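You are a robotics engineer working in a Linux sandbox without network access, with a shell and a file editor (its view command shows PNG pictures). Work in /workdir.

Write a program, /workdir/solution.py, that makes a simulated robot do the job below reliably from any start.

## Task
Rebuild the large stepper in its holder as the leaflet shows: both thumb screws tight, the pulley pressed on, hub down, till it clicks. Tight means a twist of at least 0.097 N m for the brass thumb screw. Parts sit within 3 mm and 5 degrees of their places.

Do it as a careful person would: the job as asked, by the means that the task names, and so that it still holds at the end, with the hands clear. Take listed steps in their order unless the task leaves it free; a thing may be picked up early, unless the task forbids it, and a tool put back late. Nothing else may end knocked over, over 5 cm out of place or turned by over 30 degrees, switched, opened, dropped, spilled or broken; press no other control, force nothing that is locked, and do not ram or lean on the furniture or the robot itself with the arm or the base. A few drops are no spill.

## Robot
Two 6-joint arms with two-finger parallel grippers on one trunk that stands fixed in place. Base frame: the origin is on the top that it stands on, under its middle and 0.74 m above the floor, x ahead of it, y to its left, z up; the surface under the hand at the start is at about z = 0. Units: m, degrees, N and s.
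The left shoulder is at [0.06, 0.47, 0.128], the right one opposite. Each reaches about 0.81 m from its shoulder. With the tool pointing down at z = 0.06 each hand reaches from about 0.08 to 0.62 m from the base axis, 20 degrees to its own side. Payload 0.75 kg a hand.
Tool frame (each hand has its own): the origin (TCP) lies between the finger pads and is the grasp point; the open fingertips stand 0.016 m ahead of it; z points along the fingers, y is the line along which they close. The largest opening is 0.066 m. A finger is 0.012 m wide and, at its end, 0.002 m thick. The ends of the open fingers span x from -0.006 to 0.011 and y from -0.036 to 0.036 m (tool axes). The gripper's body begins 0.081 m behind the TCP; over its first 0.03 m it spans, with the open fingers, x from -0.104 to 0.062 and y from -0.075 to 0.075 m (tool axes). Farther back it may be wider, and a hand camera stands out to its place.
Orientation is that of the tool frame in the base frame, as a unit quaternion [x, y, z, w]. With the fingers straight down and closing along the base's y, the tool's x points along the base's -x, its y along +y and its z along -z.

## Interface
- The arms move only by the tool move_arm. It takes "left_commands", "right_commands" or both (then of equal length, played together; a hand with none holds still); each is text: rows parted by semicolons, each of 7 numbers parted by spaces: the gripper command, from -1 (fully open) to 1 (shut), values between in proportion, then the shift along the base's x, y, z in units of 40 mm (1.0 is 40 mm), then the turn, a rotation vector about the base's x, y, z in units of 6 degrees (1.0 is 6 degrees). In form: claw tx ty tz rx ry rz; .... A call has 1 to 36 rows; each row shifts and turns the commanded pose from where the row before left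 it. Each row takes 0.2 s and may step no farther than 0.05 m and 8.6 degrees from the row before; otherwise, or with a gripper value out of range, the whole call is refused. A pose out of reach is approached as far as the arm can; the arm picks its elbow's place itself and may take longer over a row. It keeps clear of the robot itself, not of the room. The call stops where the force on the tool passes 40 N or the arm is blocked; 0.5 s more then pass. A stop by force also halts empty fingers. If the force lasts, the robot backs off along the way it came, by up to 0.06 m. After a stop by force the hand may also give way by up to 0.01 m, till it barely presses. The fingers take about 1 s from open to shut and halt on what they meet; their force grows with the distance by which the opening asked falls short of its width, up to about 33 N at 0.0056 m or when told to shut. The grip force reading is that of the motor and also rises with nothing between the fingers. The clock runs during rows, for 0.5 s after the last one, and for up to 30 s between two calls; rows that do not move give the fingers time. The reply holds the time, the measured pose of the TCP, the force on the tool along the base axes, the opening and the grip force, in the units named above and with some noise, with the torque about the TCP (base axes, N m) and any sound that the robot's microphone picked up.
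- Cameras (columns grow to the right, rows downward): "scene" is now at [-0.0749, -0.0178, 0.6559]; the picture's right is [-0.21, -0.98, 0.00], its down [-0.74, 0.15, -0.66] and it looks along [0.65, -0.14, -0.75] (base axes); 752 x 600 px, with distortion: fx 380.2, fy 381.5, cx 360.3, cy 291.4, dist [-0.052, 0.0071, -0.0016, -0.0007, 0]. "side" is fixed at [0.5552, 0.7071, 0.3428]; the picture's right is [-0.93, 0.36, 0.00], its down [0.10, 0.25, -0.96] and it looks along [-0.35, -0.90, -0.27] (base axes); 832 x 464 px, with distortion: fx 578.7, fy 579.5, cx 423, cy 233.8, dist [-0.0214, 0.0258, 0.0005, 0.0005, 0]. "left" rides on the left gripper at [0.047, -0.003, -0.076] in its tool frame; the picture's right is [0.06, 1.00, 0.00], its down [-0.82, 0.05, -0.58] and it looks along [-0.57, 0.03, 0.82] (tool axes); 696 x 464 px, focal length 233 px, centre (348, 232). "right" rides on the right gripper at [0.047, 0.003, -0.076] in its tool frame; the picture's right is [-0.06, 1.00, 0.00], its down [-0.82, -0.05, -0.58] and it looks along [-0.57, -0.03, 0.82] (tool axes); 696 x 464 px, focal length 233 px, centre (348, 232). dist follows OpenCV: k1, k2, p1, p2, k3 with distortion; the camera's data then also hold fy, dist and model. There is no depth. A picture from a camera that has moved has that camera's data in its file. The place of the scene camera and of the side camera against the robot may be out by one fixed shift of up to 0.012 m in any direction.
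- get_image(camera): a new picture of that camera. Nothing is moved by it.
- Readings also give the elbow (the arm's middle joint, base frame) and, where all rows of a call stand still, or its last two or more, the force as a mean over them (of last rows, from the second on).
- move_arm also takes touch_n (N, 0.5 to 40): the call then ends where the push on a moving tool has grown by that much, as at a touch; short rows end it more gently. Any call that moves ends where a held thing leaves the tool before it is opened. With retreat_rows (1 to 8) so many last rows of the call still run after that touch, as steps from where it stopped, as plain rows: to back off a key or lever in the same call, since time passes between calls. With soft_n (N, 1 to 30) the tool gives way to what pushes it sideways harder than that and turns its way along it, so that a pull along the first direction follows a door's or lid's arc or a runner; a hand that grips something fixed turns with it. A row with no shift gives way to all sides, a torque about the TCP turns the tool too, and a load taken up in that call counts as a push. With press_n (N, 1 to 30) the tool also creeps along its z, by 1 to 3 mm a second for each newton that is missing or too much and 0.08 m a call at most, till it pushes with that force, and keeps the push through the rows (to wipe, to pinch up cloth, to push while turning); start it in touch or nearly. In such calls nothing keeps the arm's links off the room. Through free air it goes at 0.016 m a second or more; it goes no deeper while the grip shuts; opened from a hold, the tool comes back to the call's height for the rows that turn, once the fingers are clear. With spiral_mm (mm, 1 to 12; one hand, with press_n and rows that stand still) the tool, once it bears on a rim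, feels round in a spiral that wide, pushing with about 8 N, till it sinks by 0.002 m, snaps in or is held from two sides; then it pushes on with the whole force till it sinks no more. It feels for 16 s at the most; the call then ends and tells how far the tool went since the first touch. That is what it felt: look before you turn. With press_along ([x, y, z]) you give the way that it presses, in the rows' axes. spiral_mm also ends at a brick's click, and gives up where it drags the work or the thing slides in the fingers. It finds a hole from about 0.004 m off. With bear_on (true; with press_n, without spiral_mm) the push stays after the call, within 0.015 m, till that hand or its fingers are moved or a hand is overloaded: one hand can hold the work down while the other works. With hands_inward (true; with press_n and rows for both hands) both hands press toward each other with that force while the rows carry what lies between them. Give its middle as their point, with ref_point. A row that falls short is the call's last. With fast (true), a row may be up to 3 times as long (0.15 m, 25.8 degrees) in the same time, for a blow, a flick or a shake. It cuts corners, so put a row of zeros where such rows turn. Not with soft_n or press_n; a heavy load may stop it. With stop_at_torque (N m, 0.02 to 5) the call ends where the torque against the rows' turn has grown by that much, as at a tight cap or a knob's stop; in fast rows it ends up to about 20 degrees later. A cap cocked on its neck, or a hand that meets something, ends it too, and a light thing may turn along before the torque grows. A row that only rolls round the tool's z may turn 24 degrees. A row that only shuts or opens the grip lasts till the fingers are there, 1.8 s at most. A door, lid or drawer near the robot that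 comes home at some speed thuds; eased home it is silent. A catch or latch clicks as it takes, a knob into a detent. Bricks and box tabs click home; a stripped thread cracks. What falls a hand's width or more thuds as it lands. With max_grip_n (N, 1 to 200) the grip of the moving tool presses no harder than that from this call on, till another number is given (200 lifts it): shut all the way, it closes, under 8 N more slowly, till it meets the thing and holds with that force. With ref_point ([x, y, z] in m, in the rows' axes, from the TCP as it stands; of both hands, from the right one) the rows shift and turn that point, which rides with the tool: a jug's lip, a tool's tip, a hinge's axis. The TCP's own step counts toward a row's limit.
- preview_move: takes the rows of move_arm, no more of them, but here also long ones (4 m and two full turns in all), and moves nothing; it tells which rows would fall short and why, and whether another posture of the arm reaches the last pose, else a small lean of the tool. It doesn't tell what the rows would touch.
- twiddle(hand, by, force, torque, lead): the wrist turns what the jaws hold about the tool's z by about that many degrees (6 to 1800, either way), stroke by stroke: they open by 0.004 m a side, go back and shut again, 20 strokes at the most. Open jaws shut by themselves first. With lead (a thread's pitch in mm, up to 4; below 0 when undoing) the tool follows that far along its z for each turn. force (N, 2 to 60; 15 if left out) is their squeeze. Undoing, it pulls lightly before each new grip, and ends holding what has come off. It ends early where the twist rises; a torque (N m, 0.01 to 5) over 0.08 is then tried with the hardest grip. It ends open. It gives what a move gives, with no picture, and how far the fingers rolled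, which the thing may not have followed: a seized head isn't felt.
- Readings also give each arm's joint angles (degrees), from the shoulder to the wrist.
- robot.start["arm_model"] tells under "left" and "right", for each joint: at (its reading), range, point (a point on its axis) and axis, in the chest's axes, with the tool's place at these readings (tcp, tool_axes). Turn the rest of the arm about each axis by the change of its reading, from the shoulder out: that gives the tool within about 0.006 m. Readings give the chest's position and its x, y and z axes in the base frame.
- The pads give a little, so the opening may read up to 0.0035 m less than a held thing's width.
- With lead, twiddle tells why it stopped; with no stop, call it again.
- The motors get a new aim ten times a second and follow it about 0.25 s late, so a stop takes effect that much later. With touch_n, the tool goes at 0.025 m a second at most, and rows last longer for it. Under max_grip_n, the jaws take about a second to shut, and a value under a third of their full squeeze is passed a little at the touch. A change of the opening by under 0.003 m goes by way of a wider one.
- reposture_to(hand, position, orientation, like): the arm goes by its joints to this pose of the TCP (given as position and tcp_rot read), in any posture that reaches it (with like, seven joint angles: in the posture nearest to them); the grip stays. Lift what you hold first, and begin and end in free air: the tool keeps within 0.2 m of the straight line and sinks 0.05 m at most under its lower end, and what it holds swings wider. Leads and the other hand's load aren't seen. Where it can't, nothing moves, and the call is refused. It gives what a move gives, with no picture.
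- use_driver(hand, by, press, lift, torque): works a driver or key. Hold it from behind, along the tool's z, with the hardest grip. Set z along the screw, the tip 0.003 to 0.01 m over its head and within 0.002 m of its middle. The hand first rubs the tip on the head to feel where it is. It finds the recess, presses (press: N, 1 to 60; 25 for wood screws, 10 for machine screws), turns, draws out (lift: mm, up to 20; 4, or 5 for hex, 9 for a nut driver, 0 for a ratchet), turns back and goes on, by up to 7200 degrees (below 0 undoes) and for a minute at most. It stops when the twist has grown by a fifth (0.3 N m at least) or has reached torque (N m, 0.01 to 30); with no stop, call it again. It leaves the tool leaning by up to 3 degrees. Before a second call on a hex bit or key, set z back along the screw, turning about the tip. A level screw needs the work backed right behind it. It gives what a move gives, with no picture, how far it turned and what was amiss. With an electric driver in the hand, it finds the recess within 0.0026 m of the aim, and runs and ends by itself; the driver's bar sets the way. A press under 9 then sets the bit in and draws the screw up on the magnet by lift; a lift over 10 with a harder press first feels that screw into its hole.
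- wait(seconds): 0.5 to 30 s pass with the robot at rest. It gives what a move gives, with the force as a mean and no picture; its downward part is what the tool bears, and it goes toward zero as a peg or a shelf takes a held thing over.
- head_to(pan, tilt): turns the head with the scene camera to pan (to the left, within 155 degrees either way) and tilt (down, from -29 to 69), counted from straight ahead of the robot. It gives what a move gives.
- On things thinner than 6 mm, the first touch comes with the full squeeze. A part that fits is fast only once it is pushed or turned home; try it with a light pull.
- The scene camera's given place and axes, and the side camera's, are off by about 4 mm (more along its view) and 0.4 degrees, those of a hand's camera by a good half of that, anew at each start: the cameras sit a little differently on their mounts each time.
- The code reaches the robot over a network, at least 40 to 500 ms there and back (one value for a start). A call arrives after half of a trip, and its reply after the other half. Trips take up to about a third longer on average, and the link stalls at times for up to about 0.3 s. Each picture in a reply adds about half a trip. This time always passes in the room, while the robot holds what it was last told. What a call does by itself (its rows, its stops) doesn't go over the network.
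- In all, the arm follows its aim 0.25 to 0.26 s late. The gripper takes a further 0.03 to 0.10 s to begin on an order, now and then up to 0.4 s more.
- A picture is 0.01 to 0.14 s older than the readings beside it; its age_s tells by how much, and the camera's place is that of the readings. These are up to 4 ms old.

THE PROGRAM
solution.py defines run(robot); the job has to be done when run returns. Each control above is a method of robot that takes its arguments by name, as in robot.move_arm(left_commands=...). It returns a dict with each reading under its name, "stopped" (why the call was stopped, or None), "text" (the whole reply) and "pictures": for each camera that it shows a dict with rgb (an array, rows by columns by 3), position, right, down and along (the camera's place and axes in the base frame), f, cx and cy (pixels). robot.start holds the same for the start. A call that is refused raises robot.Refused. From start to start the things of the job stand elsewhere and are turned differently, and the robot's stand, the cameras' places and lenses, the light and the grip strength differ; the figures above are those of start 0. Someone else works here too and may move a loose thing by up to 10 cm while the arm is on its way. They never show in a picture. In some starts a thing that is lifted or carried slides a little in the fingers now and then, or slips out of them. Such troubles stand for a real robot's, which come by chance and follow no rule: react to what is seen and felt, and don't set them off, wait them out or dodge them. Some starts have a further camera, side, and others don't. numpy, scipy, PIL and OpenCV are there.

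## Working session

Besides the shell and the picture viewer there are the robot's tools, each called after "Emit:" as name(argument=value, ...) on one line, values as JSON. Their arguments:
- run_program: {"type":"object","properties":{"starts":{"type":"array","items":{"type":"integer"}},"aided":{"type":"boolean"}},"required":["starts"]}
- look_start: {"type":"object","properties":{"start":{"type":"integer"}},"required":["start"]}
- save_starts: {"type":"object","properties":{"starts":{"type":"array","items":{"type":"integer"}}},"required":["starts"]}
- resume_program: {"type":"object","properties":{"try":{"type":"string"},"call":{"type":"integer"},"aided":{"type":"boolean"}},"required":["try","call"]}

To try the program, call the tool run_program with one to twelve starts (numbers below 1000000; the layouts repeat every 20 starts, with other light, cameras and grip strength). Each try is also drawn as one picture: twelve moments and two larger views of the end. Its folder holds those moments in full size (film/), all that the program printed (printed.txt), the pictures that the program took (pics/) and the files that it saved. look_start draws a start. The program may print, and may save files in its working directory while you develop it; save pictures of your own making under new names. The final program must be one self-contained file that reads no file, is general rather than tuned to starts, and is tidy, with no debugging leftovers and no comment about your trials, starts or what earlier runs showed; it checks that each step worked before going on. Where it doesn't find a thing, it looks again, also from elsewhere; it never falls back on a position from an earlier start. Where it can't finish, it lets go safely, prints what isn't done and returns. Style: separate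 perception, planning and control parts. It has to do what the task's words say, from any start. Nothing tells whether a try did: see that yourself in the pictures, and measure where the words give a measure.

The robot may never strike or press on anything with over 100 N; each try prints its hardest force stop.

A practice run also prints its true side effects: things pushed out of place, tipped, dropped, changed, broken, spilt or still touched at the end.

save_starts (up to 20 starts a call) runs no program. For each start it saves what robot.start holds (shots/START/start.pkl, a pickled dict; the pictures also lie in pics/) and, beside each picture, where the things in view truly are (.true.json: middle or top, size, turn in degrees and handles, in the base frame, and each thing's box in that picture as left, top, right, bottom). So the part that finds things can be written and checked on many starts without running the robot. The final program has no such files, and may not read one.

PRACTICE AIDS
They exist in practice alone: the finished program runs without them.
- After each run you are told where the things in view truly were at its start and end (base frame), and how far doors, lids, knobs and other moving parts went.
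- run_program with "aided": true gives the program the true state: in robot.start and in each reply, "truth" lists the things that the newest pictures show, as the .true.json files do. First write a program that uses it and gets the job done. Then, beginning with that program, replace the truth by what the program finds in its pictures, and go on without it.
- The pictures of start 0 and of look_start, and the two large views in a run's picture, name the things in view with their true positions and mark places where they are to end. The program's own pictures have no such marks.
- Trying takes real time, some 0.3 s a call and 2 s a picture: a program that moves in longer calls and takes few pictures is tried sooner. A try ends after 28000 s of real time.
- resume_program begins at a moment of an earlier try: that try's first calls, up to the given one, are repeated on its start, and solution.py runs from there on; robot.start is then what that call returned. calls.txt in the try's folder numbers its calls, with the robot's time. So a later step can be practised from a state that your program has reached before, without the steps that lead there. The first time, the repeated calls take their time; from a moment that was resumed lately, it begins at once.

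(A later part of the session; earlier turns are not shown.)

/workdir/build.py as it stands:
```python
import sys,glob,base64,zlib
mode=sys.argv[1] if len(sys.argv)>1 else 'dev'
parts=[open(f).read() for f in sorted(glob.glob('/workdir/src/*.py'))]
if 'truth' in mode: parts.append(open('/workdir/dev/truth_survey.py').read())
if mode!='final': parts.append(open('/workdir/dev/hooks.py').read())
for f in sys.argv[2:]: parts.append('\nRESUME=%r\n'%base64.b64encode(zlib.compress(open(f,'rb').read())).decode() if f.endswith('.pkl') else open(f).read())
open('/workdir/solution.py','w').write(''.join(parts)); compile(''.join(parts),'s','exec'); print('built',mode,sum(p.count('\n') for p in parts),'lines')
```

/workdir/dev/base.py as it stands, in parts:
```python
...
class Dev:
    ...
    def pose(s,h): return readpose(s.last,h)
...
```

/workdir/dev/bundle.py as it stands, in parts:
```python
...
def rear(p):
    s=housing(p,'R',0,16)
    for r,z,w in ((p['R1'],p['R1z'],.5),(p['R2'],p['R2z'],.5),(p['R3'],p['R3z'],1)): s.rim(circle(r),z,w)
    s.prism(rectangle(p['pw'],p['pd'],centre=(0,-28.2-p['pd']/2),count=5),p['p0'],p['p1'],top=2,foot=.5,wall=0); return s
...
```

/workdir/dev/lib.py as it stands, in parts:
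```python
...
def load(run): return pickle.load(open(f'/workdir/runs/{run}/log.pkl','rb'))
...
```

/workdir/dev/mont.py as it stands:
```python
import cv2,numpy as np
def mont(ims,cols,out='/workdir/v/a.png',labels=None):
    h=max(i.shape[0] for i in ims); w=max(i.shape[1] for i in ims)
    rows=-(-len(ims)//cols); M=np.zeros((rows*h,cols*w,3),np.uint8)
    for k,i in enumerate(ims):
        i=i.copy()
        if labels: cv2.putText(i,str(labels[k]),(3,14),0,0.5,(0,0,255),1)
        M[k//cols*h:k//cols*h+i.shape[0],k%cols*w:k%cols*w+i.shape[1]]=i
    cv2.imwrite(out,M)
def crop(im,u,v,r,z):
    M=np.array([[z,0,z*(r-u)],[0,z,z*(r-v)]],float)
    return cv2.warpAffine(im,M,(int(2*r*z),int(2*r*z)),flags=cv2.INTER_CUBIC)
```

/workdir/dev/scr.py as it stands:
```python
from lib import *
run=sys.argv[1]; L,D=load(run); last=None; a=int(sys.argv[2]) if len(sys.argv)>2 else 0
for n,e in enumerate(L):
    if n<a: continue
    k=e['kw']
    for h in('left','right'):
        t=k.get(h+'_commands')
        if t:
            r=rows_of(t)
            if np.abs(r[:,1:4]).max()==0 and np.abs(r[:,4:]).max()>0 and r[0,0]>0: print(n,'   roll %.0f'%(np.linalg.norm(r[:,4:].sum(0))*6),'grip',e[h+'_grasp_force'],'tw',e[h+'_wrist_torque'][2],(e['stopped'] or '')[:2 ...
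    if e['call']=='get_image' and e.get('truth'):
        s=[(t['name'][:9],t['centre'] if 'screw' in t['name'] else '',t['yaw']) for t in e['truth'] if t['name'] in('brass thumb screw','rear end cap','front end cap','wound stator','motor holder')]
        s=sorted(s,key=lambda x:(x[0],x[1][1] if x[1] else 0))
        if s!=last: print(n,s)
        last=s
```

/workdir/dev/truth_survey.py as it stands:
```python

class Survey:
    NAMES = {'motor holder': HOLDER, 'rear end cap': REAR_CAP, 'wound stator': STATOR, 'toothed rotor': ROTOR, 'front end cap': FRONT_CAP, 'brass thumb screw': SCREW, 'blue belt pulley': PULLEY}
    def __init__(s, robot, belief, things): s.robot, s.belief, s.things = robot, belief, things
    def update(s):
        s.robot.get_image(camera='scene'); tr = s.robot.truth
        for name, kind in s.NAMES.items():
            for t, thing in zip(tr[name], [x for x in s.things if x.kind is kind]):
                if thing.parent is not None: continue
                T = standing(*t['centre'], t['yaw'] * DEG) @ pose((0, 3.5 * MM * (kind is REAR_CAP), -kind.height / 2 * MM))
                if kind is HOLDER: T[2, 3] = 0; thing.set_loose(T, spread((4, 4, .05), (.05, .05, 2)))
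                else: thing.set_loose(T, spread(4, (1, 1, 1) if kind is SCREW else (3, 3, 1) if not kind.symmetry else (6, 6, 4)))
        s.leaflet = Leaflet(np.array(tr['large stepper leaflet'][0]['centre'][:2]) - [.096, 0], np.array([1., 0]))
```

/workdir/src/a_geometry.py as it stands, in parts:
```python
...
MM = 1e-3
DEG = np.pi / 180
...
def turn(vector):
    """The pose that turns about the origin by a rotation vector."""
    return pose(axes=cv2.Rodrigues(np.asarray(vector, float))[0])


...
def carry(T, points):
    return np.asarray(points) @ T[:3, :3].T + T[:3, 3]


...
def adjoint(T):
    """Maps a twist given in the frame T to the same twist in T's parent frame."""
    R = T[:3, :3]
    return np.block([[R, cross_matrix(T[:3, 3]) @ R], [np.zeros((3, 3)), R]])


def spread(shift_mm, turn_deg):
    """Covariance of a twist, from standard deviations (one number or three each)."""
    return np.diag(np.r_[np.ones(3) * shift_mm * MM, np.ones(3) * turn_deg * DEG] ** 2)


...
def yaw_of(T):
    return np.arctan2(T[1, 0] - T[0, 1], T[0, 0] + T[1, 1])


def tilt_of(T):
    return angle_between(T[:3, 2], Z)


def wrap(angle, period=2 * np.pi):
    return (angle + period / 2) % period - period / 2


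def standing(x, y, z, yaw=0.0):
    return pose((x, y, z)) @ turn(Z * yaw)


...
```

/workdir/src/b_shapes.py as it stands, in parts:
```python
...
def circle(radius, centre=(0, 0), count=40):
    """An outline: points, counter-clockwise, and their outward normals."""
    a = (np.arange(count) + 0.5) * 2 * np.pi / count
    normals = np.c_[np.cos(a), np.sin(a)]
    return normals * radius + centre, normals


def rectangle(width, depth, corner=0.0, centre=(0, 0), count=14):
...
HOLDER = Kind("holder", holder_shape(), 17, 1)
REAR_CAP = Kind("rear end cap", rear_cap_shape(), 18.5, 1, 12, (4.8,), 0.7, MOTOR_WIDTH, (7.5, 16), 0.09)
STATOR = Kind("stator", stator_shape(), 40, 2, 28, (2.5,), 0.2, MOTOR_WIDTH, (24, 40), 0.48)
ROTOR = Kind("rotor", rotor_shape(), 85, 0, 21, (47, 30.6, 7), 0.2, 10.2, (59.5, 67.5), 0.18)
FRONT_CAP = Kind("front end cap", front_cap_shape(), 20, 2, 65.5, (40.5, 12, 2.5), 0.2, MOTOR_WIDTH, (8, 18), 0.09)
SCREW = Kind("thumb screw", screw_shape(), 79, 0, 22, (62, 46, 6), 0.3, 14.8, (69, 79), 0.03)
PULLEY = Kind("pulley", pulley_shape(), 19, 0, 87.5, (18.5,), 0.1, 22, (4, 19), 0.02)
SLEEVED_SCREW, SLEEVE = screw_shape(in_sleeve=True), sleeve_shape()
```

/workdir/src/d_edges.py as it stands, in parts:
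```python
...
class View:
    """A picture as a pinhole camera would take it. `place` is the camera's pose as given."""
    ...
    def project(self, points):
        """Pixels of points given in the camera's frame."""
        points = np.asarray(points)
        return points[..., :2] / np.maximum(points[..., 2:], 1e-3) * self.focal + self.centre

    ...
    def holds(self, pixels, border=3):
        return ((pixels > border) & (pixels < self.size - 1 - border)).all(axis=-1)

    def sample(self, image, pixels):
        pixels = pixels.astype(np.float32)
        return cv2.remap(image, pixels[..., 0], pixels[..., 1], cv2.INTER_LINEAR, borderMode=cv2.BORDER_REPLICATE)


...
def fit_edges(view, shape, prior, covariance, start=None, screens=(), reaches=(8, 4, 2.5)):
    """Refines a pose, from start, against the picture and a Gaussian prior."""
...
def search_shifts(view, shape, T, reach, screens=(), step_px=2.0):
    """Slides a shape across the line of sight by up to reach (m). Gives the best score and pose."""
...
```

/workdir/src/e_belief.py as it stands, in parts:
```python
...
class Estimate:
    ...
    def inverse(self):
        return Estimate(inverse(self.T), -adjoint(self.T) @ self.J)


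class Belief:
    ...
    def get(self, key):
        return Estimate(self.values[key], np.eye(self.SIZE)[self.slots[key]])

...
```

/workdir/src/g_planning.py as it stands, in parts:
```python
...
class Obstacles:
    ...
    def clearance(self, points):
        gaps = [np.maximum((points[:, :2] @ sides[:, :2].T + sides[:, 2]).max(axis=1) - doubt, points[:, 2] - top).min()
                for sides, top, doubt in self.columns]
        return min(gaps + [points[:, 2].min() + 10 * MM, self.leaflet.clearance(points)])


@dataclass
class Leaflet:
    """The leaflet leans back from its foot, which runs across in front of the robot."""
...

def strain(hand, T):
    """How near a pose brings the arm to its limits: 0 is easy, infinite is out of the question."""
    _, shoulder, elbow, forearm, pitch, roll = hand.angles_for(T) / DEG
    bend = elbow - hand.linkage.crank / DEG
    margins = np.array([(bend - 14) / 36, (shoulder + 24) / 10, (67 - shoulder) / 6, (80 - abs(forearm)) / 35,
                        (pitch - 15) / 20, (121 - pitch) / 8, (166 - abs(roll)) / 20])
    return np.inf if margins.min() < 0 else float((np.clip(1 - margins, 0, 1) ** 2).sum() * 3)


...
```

```bash
cd /workdir
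ls shots | wc -l; cat shots/11/pics/000_scene.true.json | head -c 1800
```

```text
40
{"time_s": 0.0, "things": [{"name": "motor holder", "centre": [0.36, -0.013, 0.009], "size": [0.13, 0.11, 0.017], "yaw": -88.0, "tilt": 0, "foot_top_z": [0.0, 0.017], "box": [327, 151, 400, 205]}, {"name": "rear end cap", "centre": [0.186, -0.052, 0.009], "size": [0.056, 0.063, 0.018], "yaw": 84.0, "tilt": 0, "foot_top_z": [0.0, 0.019], "box": [368, 246, 405, 284]}, {"name": "wound stator", "centre": [0.176, 0.044, 0.02], "size": [0.056, 0.056, 0.04], "yaw": -149.0, "tilt": 0, "foot_top_z": [0.0, 0.04], "box": [304, 240, 351, 291]}, {"name": "toothed rotor", "centre": [0.367, 0.058, 0.023], "size": [0.032, 0.032, 0.085], "yaw": 21.0, "tilt": 76, "foot_top_z": [-0.009, 0.055], "box": [299, 160, 346, 181]}, {"name": "front end cap", "centre": [0.2, -0.225, 0.019], "size": [0.056, 0.056, 0.02], "yaw": -102.0, "tilt": 0, "foot_top_z": [0.009, 0.029], "box": [471, 233, 509, 272]}, {"name": "brass thumb screw", "centre": [0.354, -0.252, 0.049], "size": [0.015, 0.015, 0.079], "yaw": -88.0, "tilt": 0, "foot_top_z": [0.009, 0.088], "box": [496, 147, 511, 170]}, {"name": "brass thumb screw", "centre": [0.294, -0.253, 0.049], "size": [0.015, 0.015, 0.079], "yaw": -88.0, "tilt": 0, "foot_top_z": [0.009, 0.088], "box": [501, 177, 518, 198]}, {"name": "blue belt pulley", "centre": [0.42, -0.216, 0.009], "size": [0.022, 0.022, 0.019], "yaw": -65.0, "tilt": 0, "foot_top_z": [0.0, 0.019], "box": [462, 142, 476, 159]}, {"name": "large stepper leaflet", "centre": [0.568, 0.028, 0.133], "size": [0.42, 0.193, 0.265], "yaw": -87.0, "tilt": 0, "foot_top_z": [0.0, 0.265], "box": [211, -40, 469, 137]}, {"name": "large stepper parts board", "centre": [0.3, 0.183, 0.005], "size": [0.17, 0.21, 0.009], "yaw": -90.0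, "tilt": 0, "foot_top_z": [0.0, 0.009], "box": [196, 157, 303, 261]}, {"name": "larg
```

```bash
cd /workdir && cat > /tmp/r.py <<'E'
import sys; sys.path.insert(0,'/workdir/dev')
from lib import *
def rect(v,z=0.005,res=.0022):
    xs=np.arange(.72,.02,-res); ys=np.arange(.48,-.48,-res)
    P=np.stack([*np.meshgrid(xs,ys,indexing='ij'),np.full((len(xs),len(ys)),z)],-1)
    px=v.project(carry(inverse(v.place),P)); return v.sample(v.rgb,px)*v.holds(px,0)[...,None]
ims=[];ls=[120,123,126,127,129,130,131,132,133,137,138,139]
for s in ls:
    st=pickle.load(open(f'/workdir/shots/{s}/start.pkl','rb')); v=View(st['pictures']['scene']); ims.append(rect(v)[...,::-1].astype(np.uint8))
mont(ims,4,labels=ls)
E
python3 /tmp/r.py
```

```text
(no output)
```

View /workdir/v/a.png

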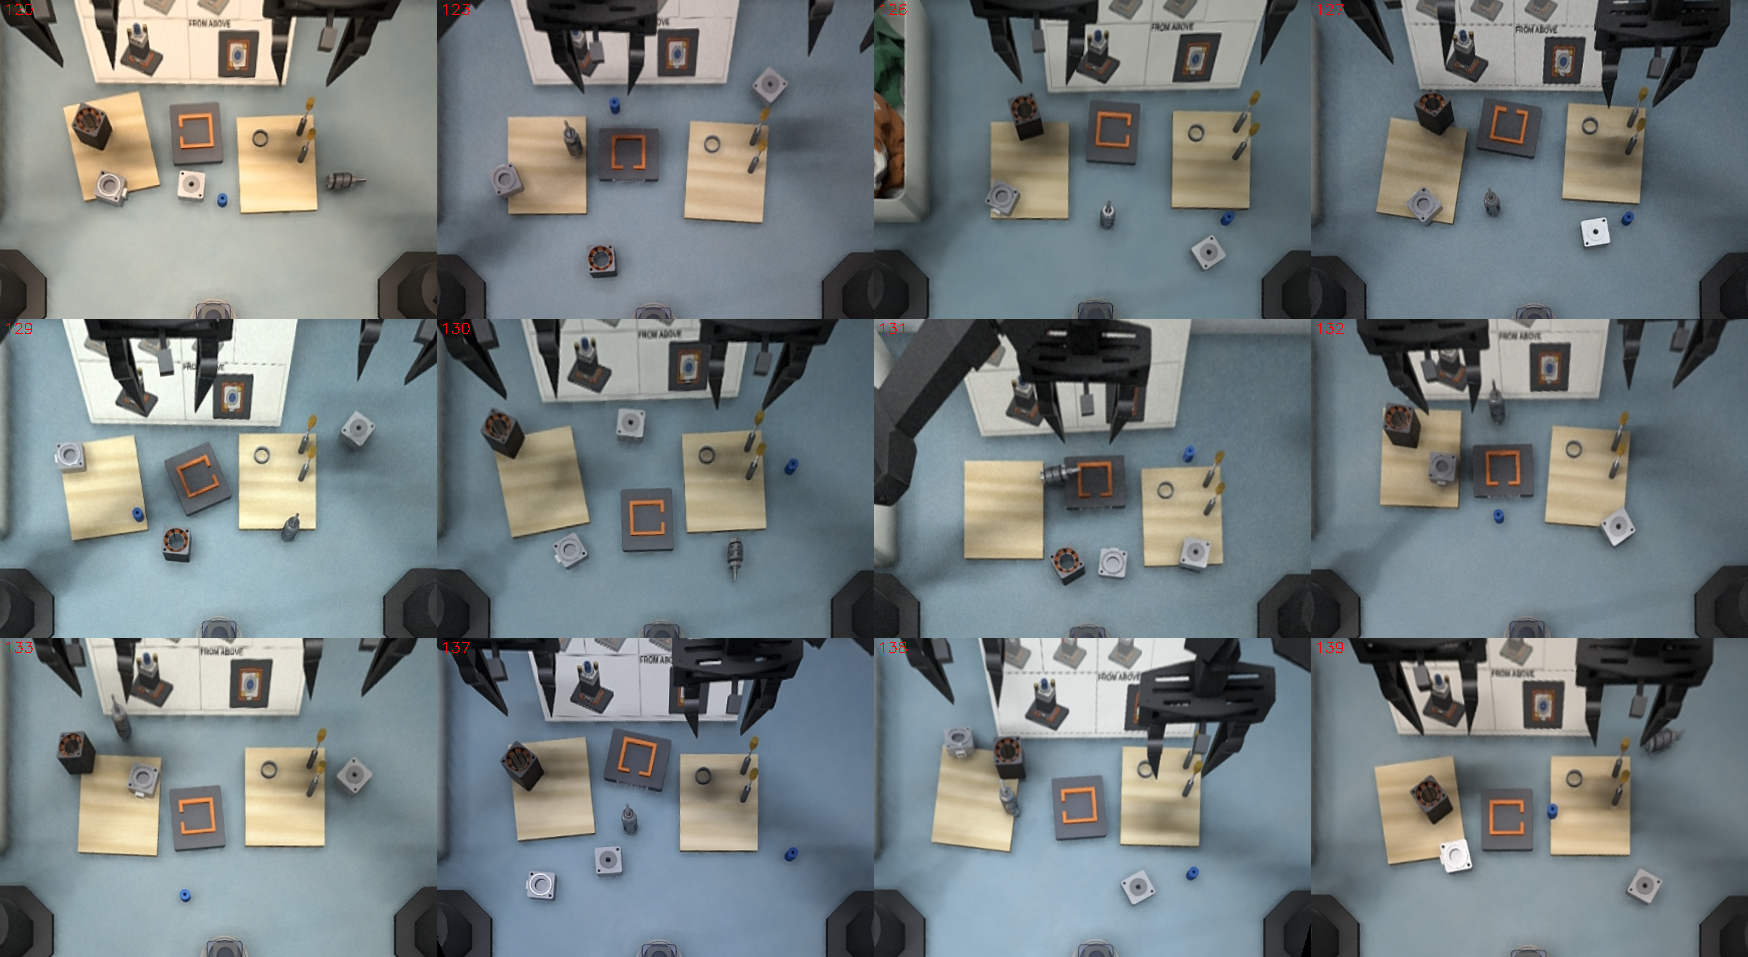

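```bash
cd /workdir && cat > dev/paint.py <<'E'
from lib import *
def truth(s,cam='scene'): return json.load(open(f'/workdir/shots/{s}/pics/000_{cam}.true.json'))['things']
def tone(rgb):
    l=np.log(np.maximum(rgb,0)+8); return np.stack([l.mean(-1),l[...,0]-l[...,2],l[...,1]-(l[...,0]+l[...,2])/2],-1)
R={}
for s in list(range(20))+list(range(120,140)):
    st=pickle.load(open(f'/workdir/shots/{s}/start.pkl','rb')); v=View(st['pictures']['scene']); B=inverse(v.place)
    at=lambda P: tone(v.sample(v.rgb,v.project(carry(B,np.array(P,float).reshape(1,-1,3))))[0])
    g=np.stack([*np.meshgrid(np.arange(.08,.5,.01),np.arange(-.38,.38,.01)),np.zeros((76,42))],-1); t=at(g)
    ref=np.median(t[t[:,1]<np.median(t[:,1])+.05],0); R.setdefault('ref',[]).append(ref[None])
    R.setdefault('table',[]).append((t-ref)[(t[:,1]<ref[1]+.25)&(np.abs(t[:,0]-ref[0])<.6)])
    for th in truth(s):
        T=standing(*th['centre'],th['yaw']*DEG); n=th['name']; h=th['size'][2]/2
        disc=lambda r0,r1,z:[(r*np.cos(a),r*np.sin(a),z) for r in np.linspace(r0,r1,4) for a in np.arange(12)*np.pi/6]
        if th['tilt']>5 and 'leaf' not in n: continue
        P={'motor holder':disc(.045,.052,.003),'rear end cap':disc(.01,.024,h),'front end cap':disc(.01,.024,h),'wound stator':disc(.005,.024,h),'toothed rotor':disc(0,.008,-.012),'blue belt pulley':disc(0,.005,0),'brass thumb screw':disc(0,.003,.033),'large stepper parts board':disc(.02,.07,-h+.009),'large stepper leaflet':None}.get(n)
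        if P is not None: R.setdefault(n,[]).append(at(carry(T,P))-ref)
        if n=='motor holder':
            c=at(carry(T,disc(.028,.042,.008)))-ref; R.setdefault('orange',[]).append(c[np.argsort(-c[:,1])[:8]])
        if 'leaf' in n:
            c=at([(th['centre'][0]-.096+.73*z,th['centre'][1]+y,z) for z in (.01,.02,.03,.05) for y in np.arange(-.18,.18,.02)])-ref; R.setdefault('paper',[]).append(c[np.argsort(-c[:,0])[:30]])
for n,l in R.items():
    m=np.array([np.median(x,0) for x in l]); a=np.vstack(l)
    print('%-26s'%n,'med',np.median(m,0),'min',m.min(0),'max',m.max(0),'| px 10/90',np.percentile(a,10,0),np.percentile(a,90,0))
E
python3 dev/paint.py
```

```text
Traceback (most recent call last):
  File "/workdir/dev/paint.py", line 13, in <module>
    T=standing(*th['centre'],th['yaw']*DEG); n=th['name']; h=th['size'][2]/2
                             ~~^^^^^^^
KeyError: 'yaw'
```

```bash
cd /workdir && sed -i "s/    for th in truth(s):/    for th in [x for x in truth(s) if 'yaw' in x and 'tilt' in x]:/" dev/paint.py && python3 dev/paint.py
```

```text
ref                        med [ 5.   -0.17  0.03] min [ 4.83 -0.3   0.  ] max [5.24 0.03 0.06] | px 10/90 [ 4.87 -0.24  0.02] [ 5.17 -0.1   0.05]
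table                      med [-0.01  0.   -0.  ] min [-0.01  0.   -0.  ] max [ 0.01  0.   -0.  ] | px 10/90 [-0.29 -0.02 -0.01] [0.12 0.05 0.01]
motor holder               med [-0.38  0.13 -0.05] min [-0.56  0.1  -0.06] max [-0.12  0.17 -0.04] | px 10/90 [-0.6   0.09 -0.08] [-0.12  1.08 -0.02]
orange                     med [-0.23  1.16 -0.03] min [-0.97  0.93 -0.08] max [-0.03  1.29  0.02] | px 10/90 [-0.7   1.03 -0.06] [-0.04  1.3   0.  ]
rear end cap               med [ 0.04  0.14 -0.05] min [-0.3   0.13 -0.06] max [ 0.3   0.16 -0.04] | px 10/90 [-0.32  0.13 -0.06] [ 0.26  0.17 -0.04]
wound stator               med [-0.89  0.42 -0.04] min [-1.26  0.03 -0.06] max [-0.52  0.47 -0.02] | px 10/90 [-1.31  0.02 -0.1 ] [-0.4   0.78  0.  ]
front end cap              med [ 0.05  0.17 -0.04] min [-0.36  0.12 -0.05] max [ 0.58  0.19 -0.03] | px 10/90 [-0.26  0.12 -0.05] [ 0.43  0.18 -0.03]
brass thumb screw          med [-0.39  0.6   0.06] min [-1.37 -0.04 -0.03] max [0.27 1.39 0.28] | px 10/90 [-0.66  0.02  0.  ] [-0.05  1.24  0.24]
blue belt pulley           med [-0.7  -0.69 -0.06] min [-1.6  -1.14 -0.1 ] max [0.15 0.44 0.01] | px 10/90 [-1.15 -0.99 -0.09] [-0.12 -0.02 -0.01]
large stepper parts board  med [0.08 0.48 0.02] min [-0.26  0.39  0.01] max [0.3  0.52 0.04] | px 10/90 [-0.25  0.41  0.01] [0.29 0.54 0.04]
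paper                      med [ 0.32  0.23 -0.02] min [ 0.24  0.17 -0.03] max [ 0.38  0.25 -0.02] | px 10/90 [ 0.25  0.21 -0.03] [ 0.37  0.24 -0.02]
toothed rotor              med [-0.53  0.12 -0.03] min [-1.08 -0.04 -0.05] max [ 0.09  0.37 -0.  ] | px 10/90 [-0.94 -0.01 -0.05] [-0.17  0.33 -0.  ]
```

```bash
cd /workdir && cat > src/f_survey.py <<'E'


# =============================================================================
# Perception, part 4: finding the things anywhere on the table
# =============================================================================
BOARD_HEIGHT = 9 * MM

# Against the table top's colour: brightness, red over blue, green over both; then how far each varies.
PAINTS = {"table": ((-0.05, 0.0, 0.0), (0.35, 0.045, 0.02)), "wood": ((0.05, 0.46, 0.02), (0.35, 0.12, 0.025)),
          "paper": ((0.32, 0.23, -0.02), (0.12, 0.04, 0.02)), "silver": ((0.1, 0.15, -0.045), (0.3, 0.045, 0.02)),
          "steel": ((-0.5, 0.13, -0.045), (0.3, 0.06, 0.025)), "black": ((-1.2, 0.15, -0.04), (0.3, 0.2, 0.06)),
          "copper": ((-0.85, 0.6, -0.05), (0.35, 0.2, 0.05)), "orange": ((-0.2, 1.1, -0.03), (0.35, 0.25, 0.05)),
          "brass": ((-0.3, 1.05, 0.19), (0.5, 0.3, 0.07)), "blue": ((-0.7, -0.75, -0.06), (0.5, 0.25, 0.06))}


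def patch(radius, *heights):
    return np.array([(*point, z) for z in heights for share in (0.5, 1) for point in circle(radius * share, count=8)[0]]) * MM


def frame_patch():
    points = rectangle(65.4, 65.4, count=8)[0]
    return np.c_[points, np.full(len(points), 15.5)][(points[:, 1] > -32) | (np.abs(points[:, 0]) > 13)] * MM


# Which paints show where on each kind. It is spotted by the first entry, over a round area of that radius.
COATS = {HOLDER: (38, [(frame_patch(), ("orange", "copper")),
                       (patch(3, 14) + [0, -0.0327, 0], ("steel", "silver", "black"))]),
         STATOR: (24, [(patch(22, 22, 38), ("black", "copper", "orange"))]),
         REAR_CAP: (25, [(patch(24, 15), ("silver", "paper", "steel"))]),
         FRONT_CAP: (25, [(patch(24, 17), ("silver", "paper", "steel"))]),
         ROTOR: (15, [(patch(9, 17, 29, 41), ("steel", "black", "silver"))]),
         SCREW: (6, [(patch(3.5, 70, 76), ("brass",))]),
         PULLEY: (9, [(patch(6, 6, 14), ("blue",))])}


@dataclass
class Leaflet:
    """The leaflet leans back from its foot. T lies in the middle of the foot, with x pointing back."""
    T: np.ndarray
    width: float
    LEAN = 36 * DEG

    def clearance(self, points):
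        behind, aside, height = carry(inverse(self.T), points).T
        return np.maximum(height * np.sin(self.LEAN) - behind * np.cos(self.LEAN), np.abs(aside) - self.width / 2 - 0.02)


class Chart:
    """The paints in a picture, which can be looked up at any place over the table."""
    CELL = 3 * MM
    GRID = np.stack(np.meshgrid(np.arange(0.06, 0.68, CELL), np.arange(-0.46, 0.46, CELL), 0.0, indexing="ij"), axis=-1)[:, :, 0]

    def __init__(self, view, camera):
        self.view, self.to_camera = view, inverse(camera)
        red, green, blue = np.moveaxis(np.log(cv2.GaussianBlur(view.rgb, (0, 0), 0.7) + 8), 2, 0)
        tones = np.dstack([(red + green + blue) / 3, red - blue, green - (red + blue) / 2])
        pixels = self.pixels(self.GRID[:140:2, 20:-20:2])
        top = view.sample(tones, pixels)[view.holds(pixels)]
        top = top[top[:, 0] > np.percentile(top[:, 0], 90) - 0.6]
        tones -= np.median(top[top[:, 1] < np.percentile(top[:, 1], 15) + 0.07], axis=0)
        odds = {name: (1 + (((tones - np.float32(mean)) / np.float32(deviation)) ** 2).sum(axis=2) / 6) ** -4.5
                for name, (mean, deviation) in PAINTS.items()}
        total = sum(odds.values()) + 1e-6
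        self.paints = {name: value / total for name, value in odds.items()}

    def pixels(self, points):
        return self.view.project(carry(self.to_camera, points))

    def share(self, paints, points):
        """How much of these paints shows at a grid of points."""
        pixels = self.pixels(points)
        return sum(self.view.sample(self.paints[name], pixels) for name in paints) * self.view.holds(pixels, 0)

    def coat(self, kind, T):
        return np.mean([self.share(paints, carry(T, points)[None]).mean() for points, paints in COATS[kind][1]])

    def explain(self, kind, shape, T):
        """Fades a thing's paints where it stands, so that they aren't taken for something else."""
        covered = np.zeros(self.view.size[::-1], np.uint8)
        for corners in shape.skin:
            cv2.fillConvexPoly(covered, cv2.convexHull(np.round(self.pixels(carry(T, corners))).astype(np.int32)), 1)
        covered = cv2.dilate(covered, np.ones((3, 3))) > 0
        for name in {name for _, paints in COATS[kind][1] for name in paints}:
            self.paints[name][covered] *= 0.3

    def spots(self, kind, height, count):
        """Where, at that height, the kind's paint shows most."""
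        radius, ((_, paints), *_) = COATS[kind]
        grid = self.GRID + Z * height
        shown, size = self.share(paints, grid), 2 * int(radius * MM / self.CELL * 0.9) + 1
        score = cv2.blur(shown, (size, size)) - 0.6 * cv2.blur(shown, (2 * size + 3, 2 * size + 3))
        peaks = (score >= cv2.dilate(score, np.ones((size + 4, size + 4)))) & (score > 0.06)
        return grid[peaks][np.argsort(-score[peaks])][:count]

    def leaflet(self):
        """The longest straight line with paper behind it and none before it."""
        best = (-np.inf,)
        for yaw in np.arange(-20, 20.1, 1.5) * DEG:
            T = standing(0.37, 0, 0, yaw) @ pose(-X * 0.37)
            paper = self.share(("paper", "silver"), carry(T, self.GRID + X * 0.1))
            step = cv2.filter2D(paper, -1, np.r_[-np.ones(5), 0, np.ones(5)][:, None] / 5)
            row = int(np.argmax(step.sum(axis=1)))
            if step[row].sum() > best[0]:
                best = step[row].sum(), T, row, paper[row:row + 20].max(axis=0, initial=0) * (step[row] > 0.3)
        length, T, row, shown = best
        if length * self.CELL < 0.12:
            return None
        ends = self.GRID[row, np.flatnonzero(cv2.medianBlur(np.float32(shown[None]), 5)[0] > 0.4)[[0, -1]]]
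        return Leaflet(T @ pose(ends.mean(axis=0) + X * 0.1), max(0.42, np.linalg.norm(ends[1] - ends[0])))

    def free_places(self):
        """Places on the bare table or a bare board, each with the room round it."""
        places = []
        for paint, height in ("table", 0.0), ("wood", BOARD_HEIGHT):
            grid = self.GRID + Z * height
            bare = cv2.blur(self.share((paint,), grid), (3, 3)) > 0.5
            room = cv2.distanceTransform(np.pad(bare, 1).astype(np.uint8), cv2.DIST_L2, 5)[1:-1, 1:-1] * self.CELL
            places += [(point, free) for point, free in zip(grid[::12, ::12].reshape(-1, 3), room[::12, ::12].ravel()) if free > 0.025]
        return places


def rests(kind):
    """The ways in which a kind may rest on a level floor, each as its shape and its pose, but for a turn."""
    upright = (SLEEVED_SCREW if kind is SCREW else kind.shape, np.eye(4))
    radius = {ROTOR: 16, PULLEY: 11, SCREW: 2.5}.get(kind)
    if radius is None:
        return [upright]
    return [upright, (kind.shape, pose(Z * radius * MM) @ turn(-Y * (86 if kind is SCREW else 90) * DEG))]


@dataclass
class Sighting:
    shape: Shape
    T: np.ndarray
    fit: Fit
    score: float


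def resting_doubt(kind, T, across_mm):
    """How far a thing that was put on the table at T may be from that pose."""
    lean = 0.05 if kind is HOLDER else 7 if kind.symmetry or tilt_of(T) > 45 * DEG else 2
    level = adjoint(pose(axes=T[:3, :3].T))
    return level @ spread((across_mm, across_mm, 0.05 if kind is HOLDER else 4.5), (lean, lean, 8)) @ level.T


def sightings(chart, kind, possible, screens):
    """Every place in a picture where a kind might be, the likeliest first."""
    view, found = chart.view, []
    for shape, rest in rests(kind):
        middle = carry(rest, COATS[kind][1][0][0].mean(axis=0)) + Z * (kind is not HOLDER) * BOARD_HEIGHT / 2
        lying = tilt_of(rest) > 45 * DEG
        yaws = np.arange(0, 360, 12) if lying else np.arange(0, 360 // kind.symmetry, 8) if kind.symmetry else [0]
        placed = lambda spot, yaw: pose(spot) @ turn(Z * yaw * DEG) @ pose(-carry(rest, COATS[kind][1][0][0].mean(axis=0))) @ rest
        for spot in [spot for spot in chart.spots(kind, middle[2], 12) if possible(spot)][:4]:
            tried = [search_shifts(view, shape, chart.to_camera @ placed(spot, yaw), 16 * MM, screens, 1.5) + (yaw,) for yaw in yaws]
            tried.sort(key=lambda entry: -entry[0] - 0.5 * chart.coat(kind, inverse(chart.to_camera) @ entry[1]))
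            for _, start, yaw in tried[:3]:
                prior = placed(spot, yaw)
                fit = fit_edges(view, shape, chart.to_camera @ prior, resting_doubt(kind, prior, 12), start, screens, (3, 2.5))
                T = inverse(chart.to_camera) @ fit.T
                found.append(Sighting(shape, T, fit, (fit.support - 0.004 * fit.surprise ** 2) * np.sqrt(chart.coat(kind, T))))
    return sorted(found, key=lambda sighting: -sighting.score)
E
cat > dev/stest.py <<'E'
from lib import *
NAMES = {'motor holder': HOLDER, 'wound stator': STATOR, 'rear end cap': REAR_CAP, 'front end cap': FRONT_CAP, 'toothed rotor': ROTOR, 'brass thumb screw': SCREW, 'blue belt pulley': PULLEY}
def truth(s,cam='scene'): return [x for x in json.load(open(f'/workdir/shots/{s}/pics/000_{cam}.true.json'))['things'] if 'tilt' in x]
def mid(kind,T): return carry(T,np.array([0,-3.5*(kind is REAR_CAP),kind.height/2])*MM)
for s in [int(a) for a in sys.argv[1:]]:
    t0=time.time(); st=pickle.load(open(f'/workdir/shots/{s}/start.pkl','rb')); v=View(st['pictures']['scene']); ch=Chart(v,v.place); lf=ch.leaflet(); tr=truth(s)
    t=[x for x in tr if 'leaf' in x['name']][0]; out='%3d leaf %s %.0f w%.2f|'%(s,np.round((lf.T[:2,3]-np.array(t['centre'][:2])+.096*np.array([-np.sin(t['yaw']*DEG),np.cos(t['yaw']*DEG)]))*1e3).astype(int),yaw_of(lf.T)/DEG-90-t['yaw'],lf.width)
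    poss=lambda p: lf.clearance(p[None]*[1,1,0])[0]>0 and np.hypot(p[0]-.06,abs(p[1])-.47)>.16 and p[0]>.09
    for name,kind in NAMES.items():
        S=sightings(ch,kind,poss,()); T=[x for x in tr if x['name']==name]
        near=lambda g:[x for x in T if np.linalg.norm((mid(kind,g.T)-x['centre'])[:2])<.022]
        bad=max([g.score for g in S if not near(g)],default=0)
        for x in T:
            G=[g for g in S if x in near(g)]
            if not G: out+=' %s MISSED(%.2f)'%(kind.name[:4],bad); continue
            g=G[0]; e=(mid(kind,g.T)-x['centre'])*1e3; ye=wrap(yaw_of(g.T)/DEG-x['yaw'],360/kind.symmetry) if kind.symmetry else tilt_of(g.T)/DEG-x['tilt']
            out+=' %s %.2f/%.2f%s e%.0f y%.0f'%(kind.name[:4],g.score,bad,'!!' if bad>g.score-.05 else '',np.linalg.norm(e[:2]),ye)
            if kind in (HOLDER,STATOR,FRONT_CAP): ch.explain(kind,g.shape,g.T)
            if kind is REAR_CAP: rear=g
            if kind is FRONT_CAP: ch.explain(REAR_CAP,rear.shape,rear.T)
    print(out,'%.0fs'%(time.time()-t0),flush=True)
E
python3 - <<'E'
s=open('/workdir/src/g_planning.py').read()
a=s.index('@dataclass\nclass Leaflet'); b=s.index('def strain(')
s=s[:a]+s[b:]
s=s.replace("self.leaflet.clearance(points)])","self.leaflet.clearance(points).min()])")
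open('/workdir/src/g_planning.py','w').write(s)
E
export OMP_NUM_THREADS=1; (python3 dev/stest.py $(seq 120 129) > /tmp/o1 2>&1 & python3 dev/stest.py $(seq 130 139) > /tmp/o2 2>&1; wait); cat /tmp/o1 /tmp/o2
```

```text
120 leaf [ 8 12] -0 w0.42| hold 0.78/0.39 e12 y-0 stat 0.87/0.41 e17 y0 rear 0.80/0.59 e16 y0 fron 0.89/0.64 e11 y-1 roto 0.66/0.50 e15 y1 thum 0.81/0.66 e12 y0 thum 0.80/0.66 e13 y1 pull 0.84/0.24 e12 y0 3s
121 leaf [8 9] -0 w0.42| hold 0.86/0.35 e4 y-0 stat 0.83/0.47 e8 y-1 rear 0.83/0.54 e7 y0 fron 0.89/0.71 e9 y-0 roto 0.51/0.54!! e11 y0 thum 0.80/0.63 e11 y0 thum 0.82/0.63 e12 y0 pull 0.88/0.15 e3 y0 3s
122 leaf [12 11] -2 w0.43| hold 0.89/0.27 e11 y0 stat MISSED(0.48) rear 0.57/0.57!! e17 y16 fron 0.89/0.61 e10 y-1 roto 0.58/0.49 e13 y1 thum 0.80/0.61 e12 y0 thum 0.82/0.61 e11 y0 pull 0.84/0.12 e11 y0 2s
123 leaf [  4 -57] -0 w0.56| hold 0.79/0.25 e6 y1 stat MISSED(0.36) rear 0.82/0.51 e11 y0 fron 0.87/0.67 e5 y1 roto MISSED(0.43) thum 0.70/0.56 e8 y1 thum 0.79/0.56 e7 y1 pull 0.77/0.00 e7 y0 2s
124 leaf [15  2] -0 w0.43| hold 0.78/0.25 e10 y1 stat MISSED(0.44) rear 0.87/0.62 e5 y1 fron 0.85/0.75 e12 y1 roto MISSED(0.53) thum 0.56/0.33 e15 y87 thum 0.84/0.33 e18 y0 pull 0.89/0.00 e6 y0 3s
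125 leaf [ 6 -3] -0 w0.42| hold 0.77/0.31 e5 y-1 stat 0.88/0.44 e12 y-0 rear 0.77/0.59 e8 y0 fron 0.90/0.71 e5 y0 roto 0.67/0.46 e5 y1 thum 0.77/0.64 e7 y0 thum 0.76/0.64 e9 y0 pull 0.75/0.00 e7 y0 4s
126 leaf [12 -9] 0 w0.43| hold 0.81/0.32 e10 y-0 stat 0.82/0.46 e13 y0 rear 0.85/0.57 e10 y0 fron 0.90/0.71 e7 y0 roto 0.54/0.49 e6 y1 thum 0.78/0.60 e13 y0 thum 0.81/0.60 e15 y1 pull 0.87/0.00 e6 y0 2s
127 leaf [-1  8] 0 w0.42| hold 0.78/0.34 e5 y1 stat 0.52/0.48!! e3 y89 rear 0.81/0.61 e5 y1 fron 0.80/0.71 e5 y0 roto 0.58/0.46 e8 y1 thum 0.84/0.59 e6 y0 thum 0.81/0.59 e8 y0 pull 0.84/0.16 e5 y0 3s
128 leaf [ 14 -11] -1 w0.43| hold 0.81/0.27 e17 y1 stat 0.91/0.44 e16 y-1 rear 0.89/0.64 e15 y-1 fron 0.84/0.74 e16 y-0 roto 0.54/0.47 e17 y0 thum MISSED(0.72) thum 0.80/0.72 e22 y0 pull 0.78/0.52 e21 y0 2s
129 leaf [8 2] 0 w0.42| hold 0.76/0.34 e7 y0 stat 0.70/0.36 e8 y-1 rear 0.83/0.60 e10 y-0 fron 0.83/0.73 e5 y-1 roto 0.54/0.47 e7 y1 thum 0.71/0.62 e9 y1 thum 0.76/0.62 e10 y0 pull 0.86/0.00 e10 y0 2s
130 leaf [15 -9] -1 w0.44| hold 0.76/0.25 e14 y-0 stat 0.80/0.44 e16 y0 rear 0.88/0.56 e9 y-0 fron 0.87/0.74 e12 y0 roto 0.80/0.77!! e16 y0 thum MISSED(0.77) thum MISSED(0.77) pull 0.85/0.14 e16 y0 3s
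131 leaf [ 5 11] -0 w0.43| hold 0.74/0.30 e8 y-0 stat MISSED(0.37) rear 0.81/0.54 e9 y-1 fron 0.89/0.74 e5 y-0 roto 0.57/0.60!! e13 y15 thum 0.72/0.66 e4 y0 thum 0.84/0.66 e3 y0 pull 0.87/0.00 e8 y0 2s
132 leaf [16 -9] -0 w0.42| hold 0.74/0.29 e14 y0 stat 0.86/0.46 e19 y0 rear 0.78/0.74!! e17 y-0 fron 0.84/0.64 e14 y-2 roto 0.49/0.53!! e21 y0 thum 0.70/0.63 e18 y0 thum 0.75/0.63 e18 y0 pull 0.87/0.06 e11 y0 3s
133 leaf [ 22 -11] -0 w0.43| hold 0.72/0.27 e19 y0 stat 0.78/0.45 e19 y0 rear 0.84/0.79!! e20 y-1 fron 0.85/0.71 e20 y1 roto 0.64/0.56 e16 y0 thum 0.06/0.85!! e18 y82 thum MISSED(0.85) pull 0.91/0.00 e14 y0 3s
134 leaf [19  5] 0 w0.43| hold 0.78/0.27 e14 y0 stat 0.82/0.40 e17 y-1 rear 0.82/0.61 e14 y-1 fron 0.91/0.71 e9 y1 roto 0.43/0.45!! e19 y1 thum 0.77/0.57 e20 y1 thum 0.80/0.57 e19 y1 pull 0.77/0.00 e16 y1 2s
135 leaf [9 0] -0 w0.43| hold 0.85/0.35 e4 y0 stat 0.84/0.40 e9 y0 rear 0.65/0.62!! e5 y179 fron 0.84/0.58 e2 y-1 roto 0.49/0.50!! e6 y0 thum 0.78/0.59 e9 y0 thum 0.73/0.59 e8 y0 pull 0.87/0.00 e3 y0 2s
136 leaf [ 9 -4] -0 w0.43| hold 0.79/0.29 e8 y1 stat MISSED(0.48) rear 0.84/0.55 e8 y-0 fron 0.89/0.70 e8 y1 roto 0.61/0.50 e9 y1 thum 0.80/0.61 e14 y0 thum 0.81/0.61 e14 y0 pull 0.75/0.00 e7 y0 2s
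137 leaf [ 5 -7] -0 w0.43| hold 0.79/0.31 e9 y-0 stat 0.89/0.43 e9 y0 rear 0.85/0.55 e8 y0 fron 0.88/0.71 e8 y-1 roto 0.52/0.45 e9 y1 thum 0.78/0.63 e12 y0 thum 0.78/0.63 e12 y0 pull 0.87/0.18 e7 y0 2s
138 leaf [11 -4] -0 w0.43| hold 0.75/0.30 e8 y0 stat 0.80/0.44 e11 y-0 rear 0.78/0.57 e12 y0 fron 0.89/0.52 e5 y-0 roto MISSED(0.53) thum MISSED(0.51) thum 0.80/0.51 e14 y0 pull 0.85/0.11 e7 y0 2s
139 leaf [ 3 10] -0 w0.42| hold 0.80/0.27 e5 y0 stat 0.81/0.45 e4 y1 rear 0.77/0.56 e7 y1 fron 0.92/0.59 e11 y-1 roto 0.57/0.50 e17 y0 thum 0.86/0.67 e6 y0 thum 0.79/0.67 e6 y0 pull 0.89/0.18 e2 y0 3s
```

```bash
cd /workdir && wc -l src/* dev/* build.py && cat build.py
```

```text
     97 src/a_geometry.py
    240 src/b_shapes.py
     48 src/c_kinematics.py
    205 src/d_edges.py
    182 src/e_belief.py
    117 src/f_eyes.py
    162 src/f_survey.py
    174 src/g_planning.py
    169 src/h_control.py
    333 src/j_job.py
      0 dev/__pycache__
     45 dev/base.py
     86 dev/bundle.py
      7 dev/creep.py
   4918 dev/err.pkl
     11 dev/err.py
     37 dev/err2.py
     16 dev/fing.py
     37 dev/fing2.py
     41 dev/fing3.py
     45 dev/fit3.py
     96 dev/hooks.py
      8 dev/jit.py
     23 dev/kin.py
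     27 dev/lagfit.py
     51 dev/lagfit2.py
     38 dev/lib.py
     12 dev/mont.py
     21 dev/ov0.py
     24 dev/paint.py
     17 dev/plantest.py
     15 dev/quant.py
     17 dev/ramp.py
     18 dev/ramp2.py
     15 dev/scr.py
     47 dev/screwfit.py
     90 dev/shapefit.py
      5 dev/show.py
     21 dev/stest.py
     16 dev/t1.py
      9 dev/tau.py
     18 dev/tau2.py
     13 dev/truth_survey.py
     23 dev/x_probe.py
     12 dev/zoom.py
      7 build.py
   7613 totalwc: dev/__pycache__: Is a directory
```

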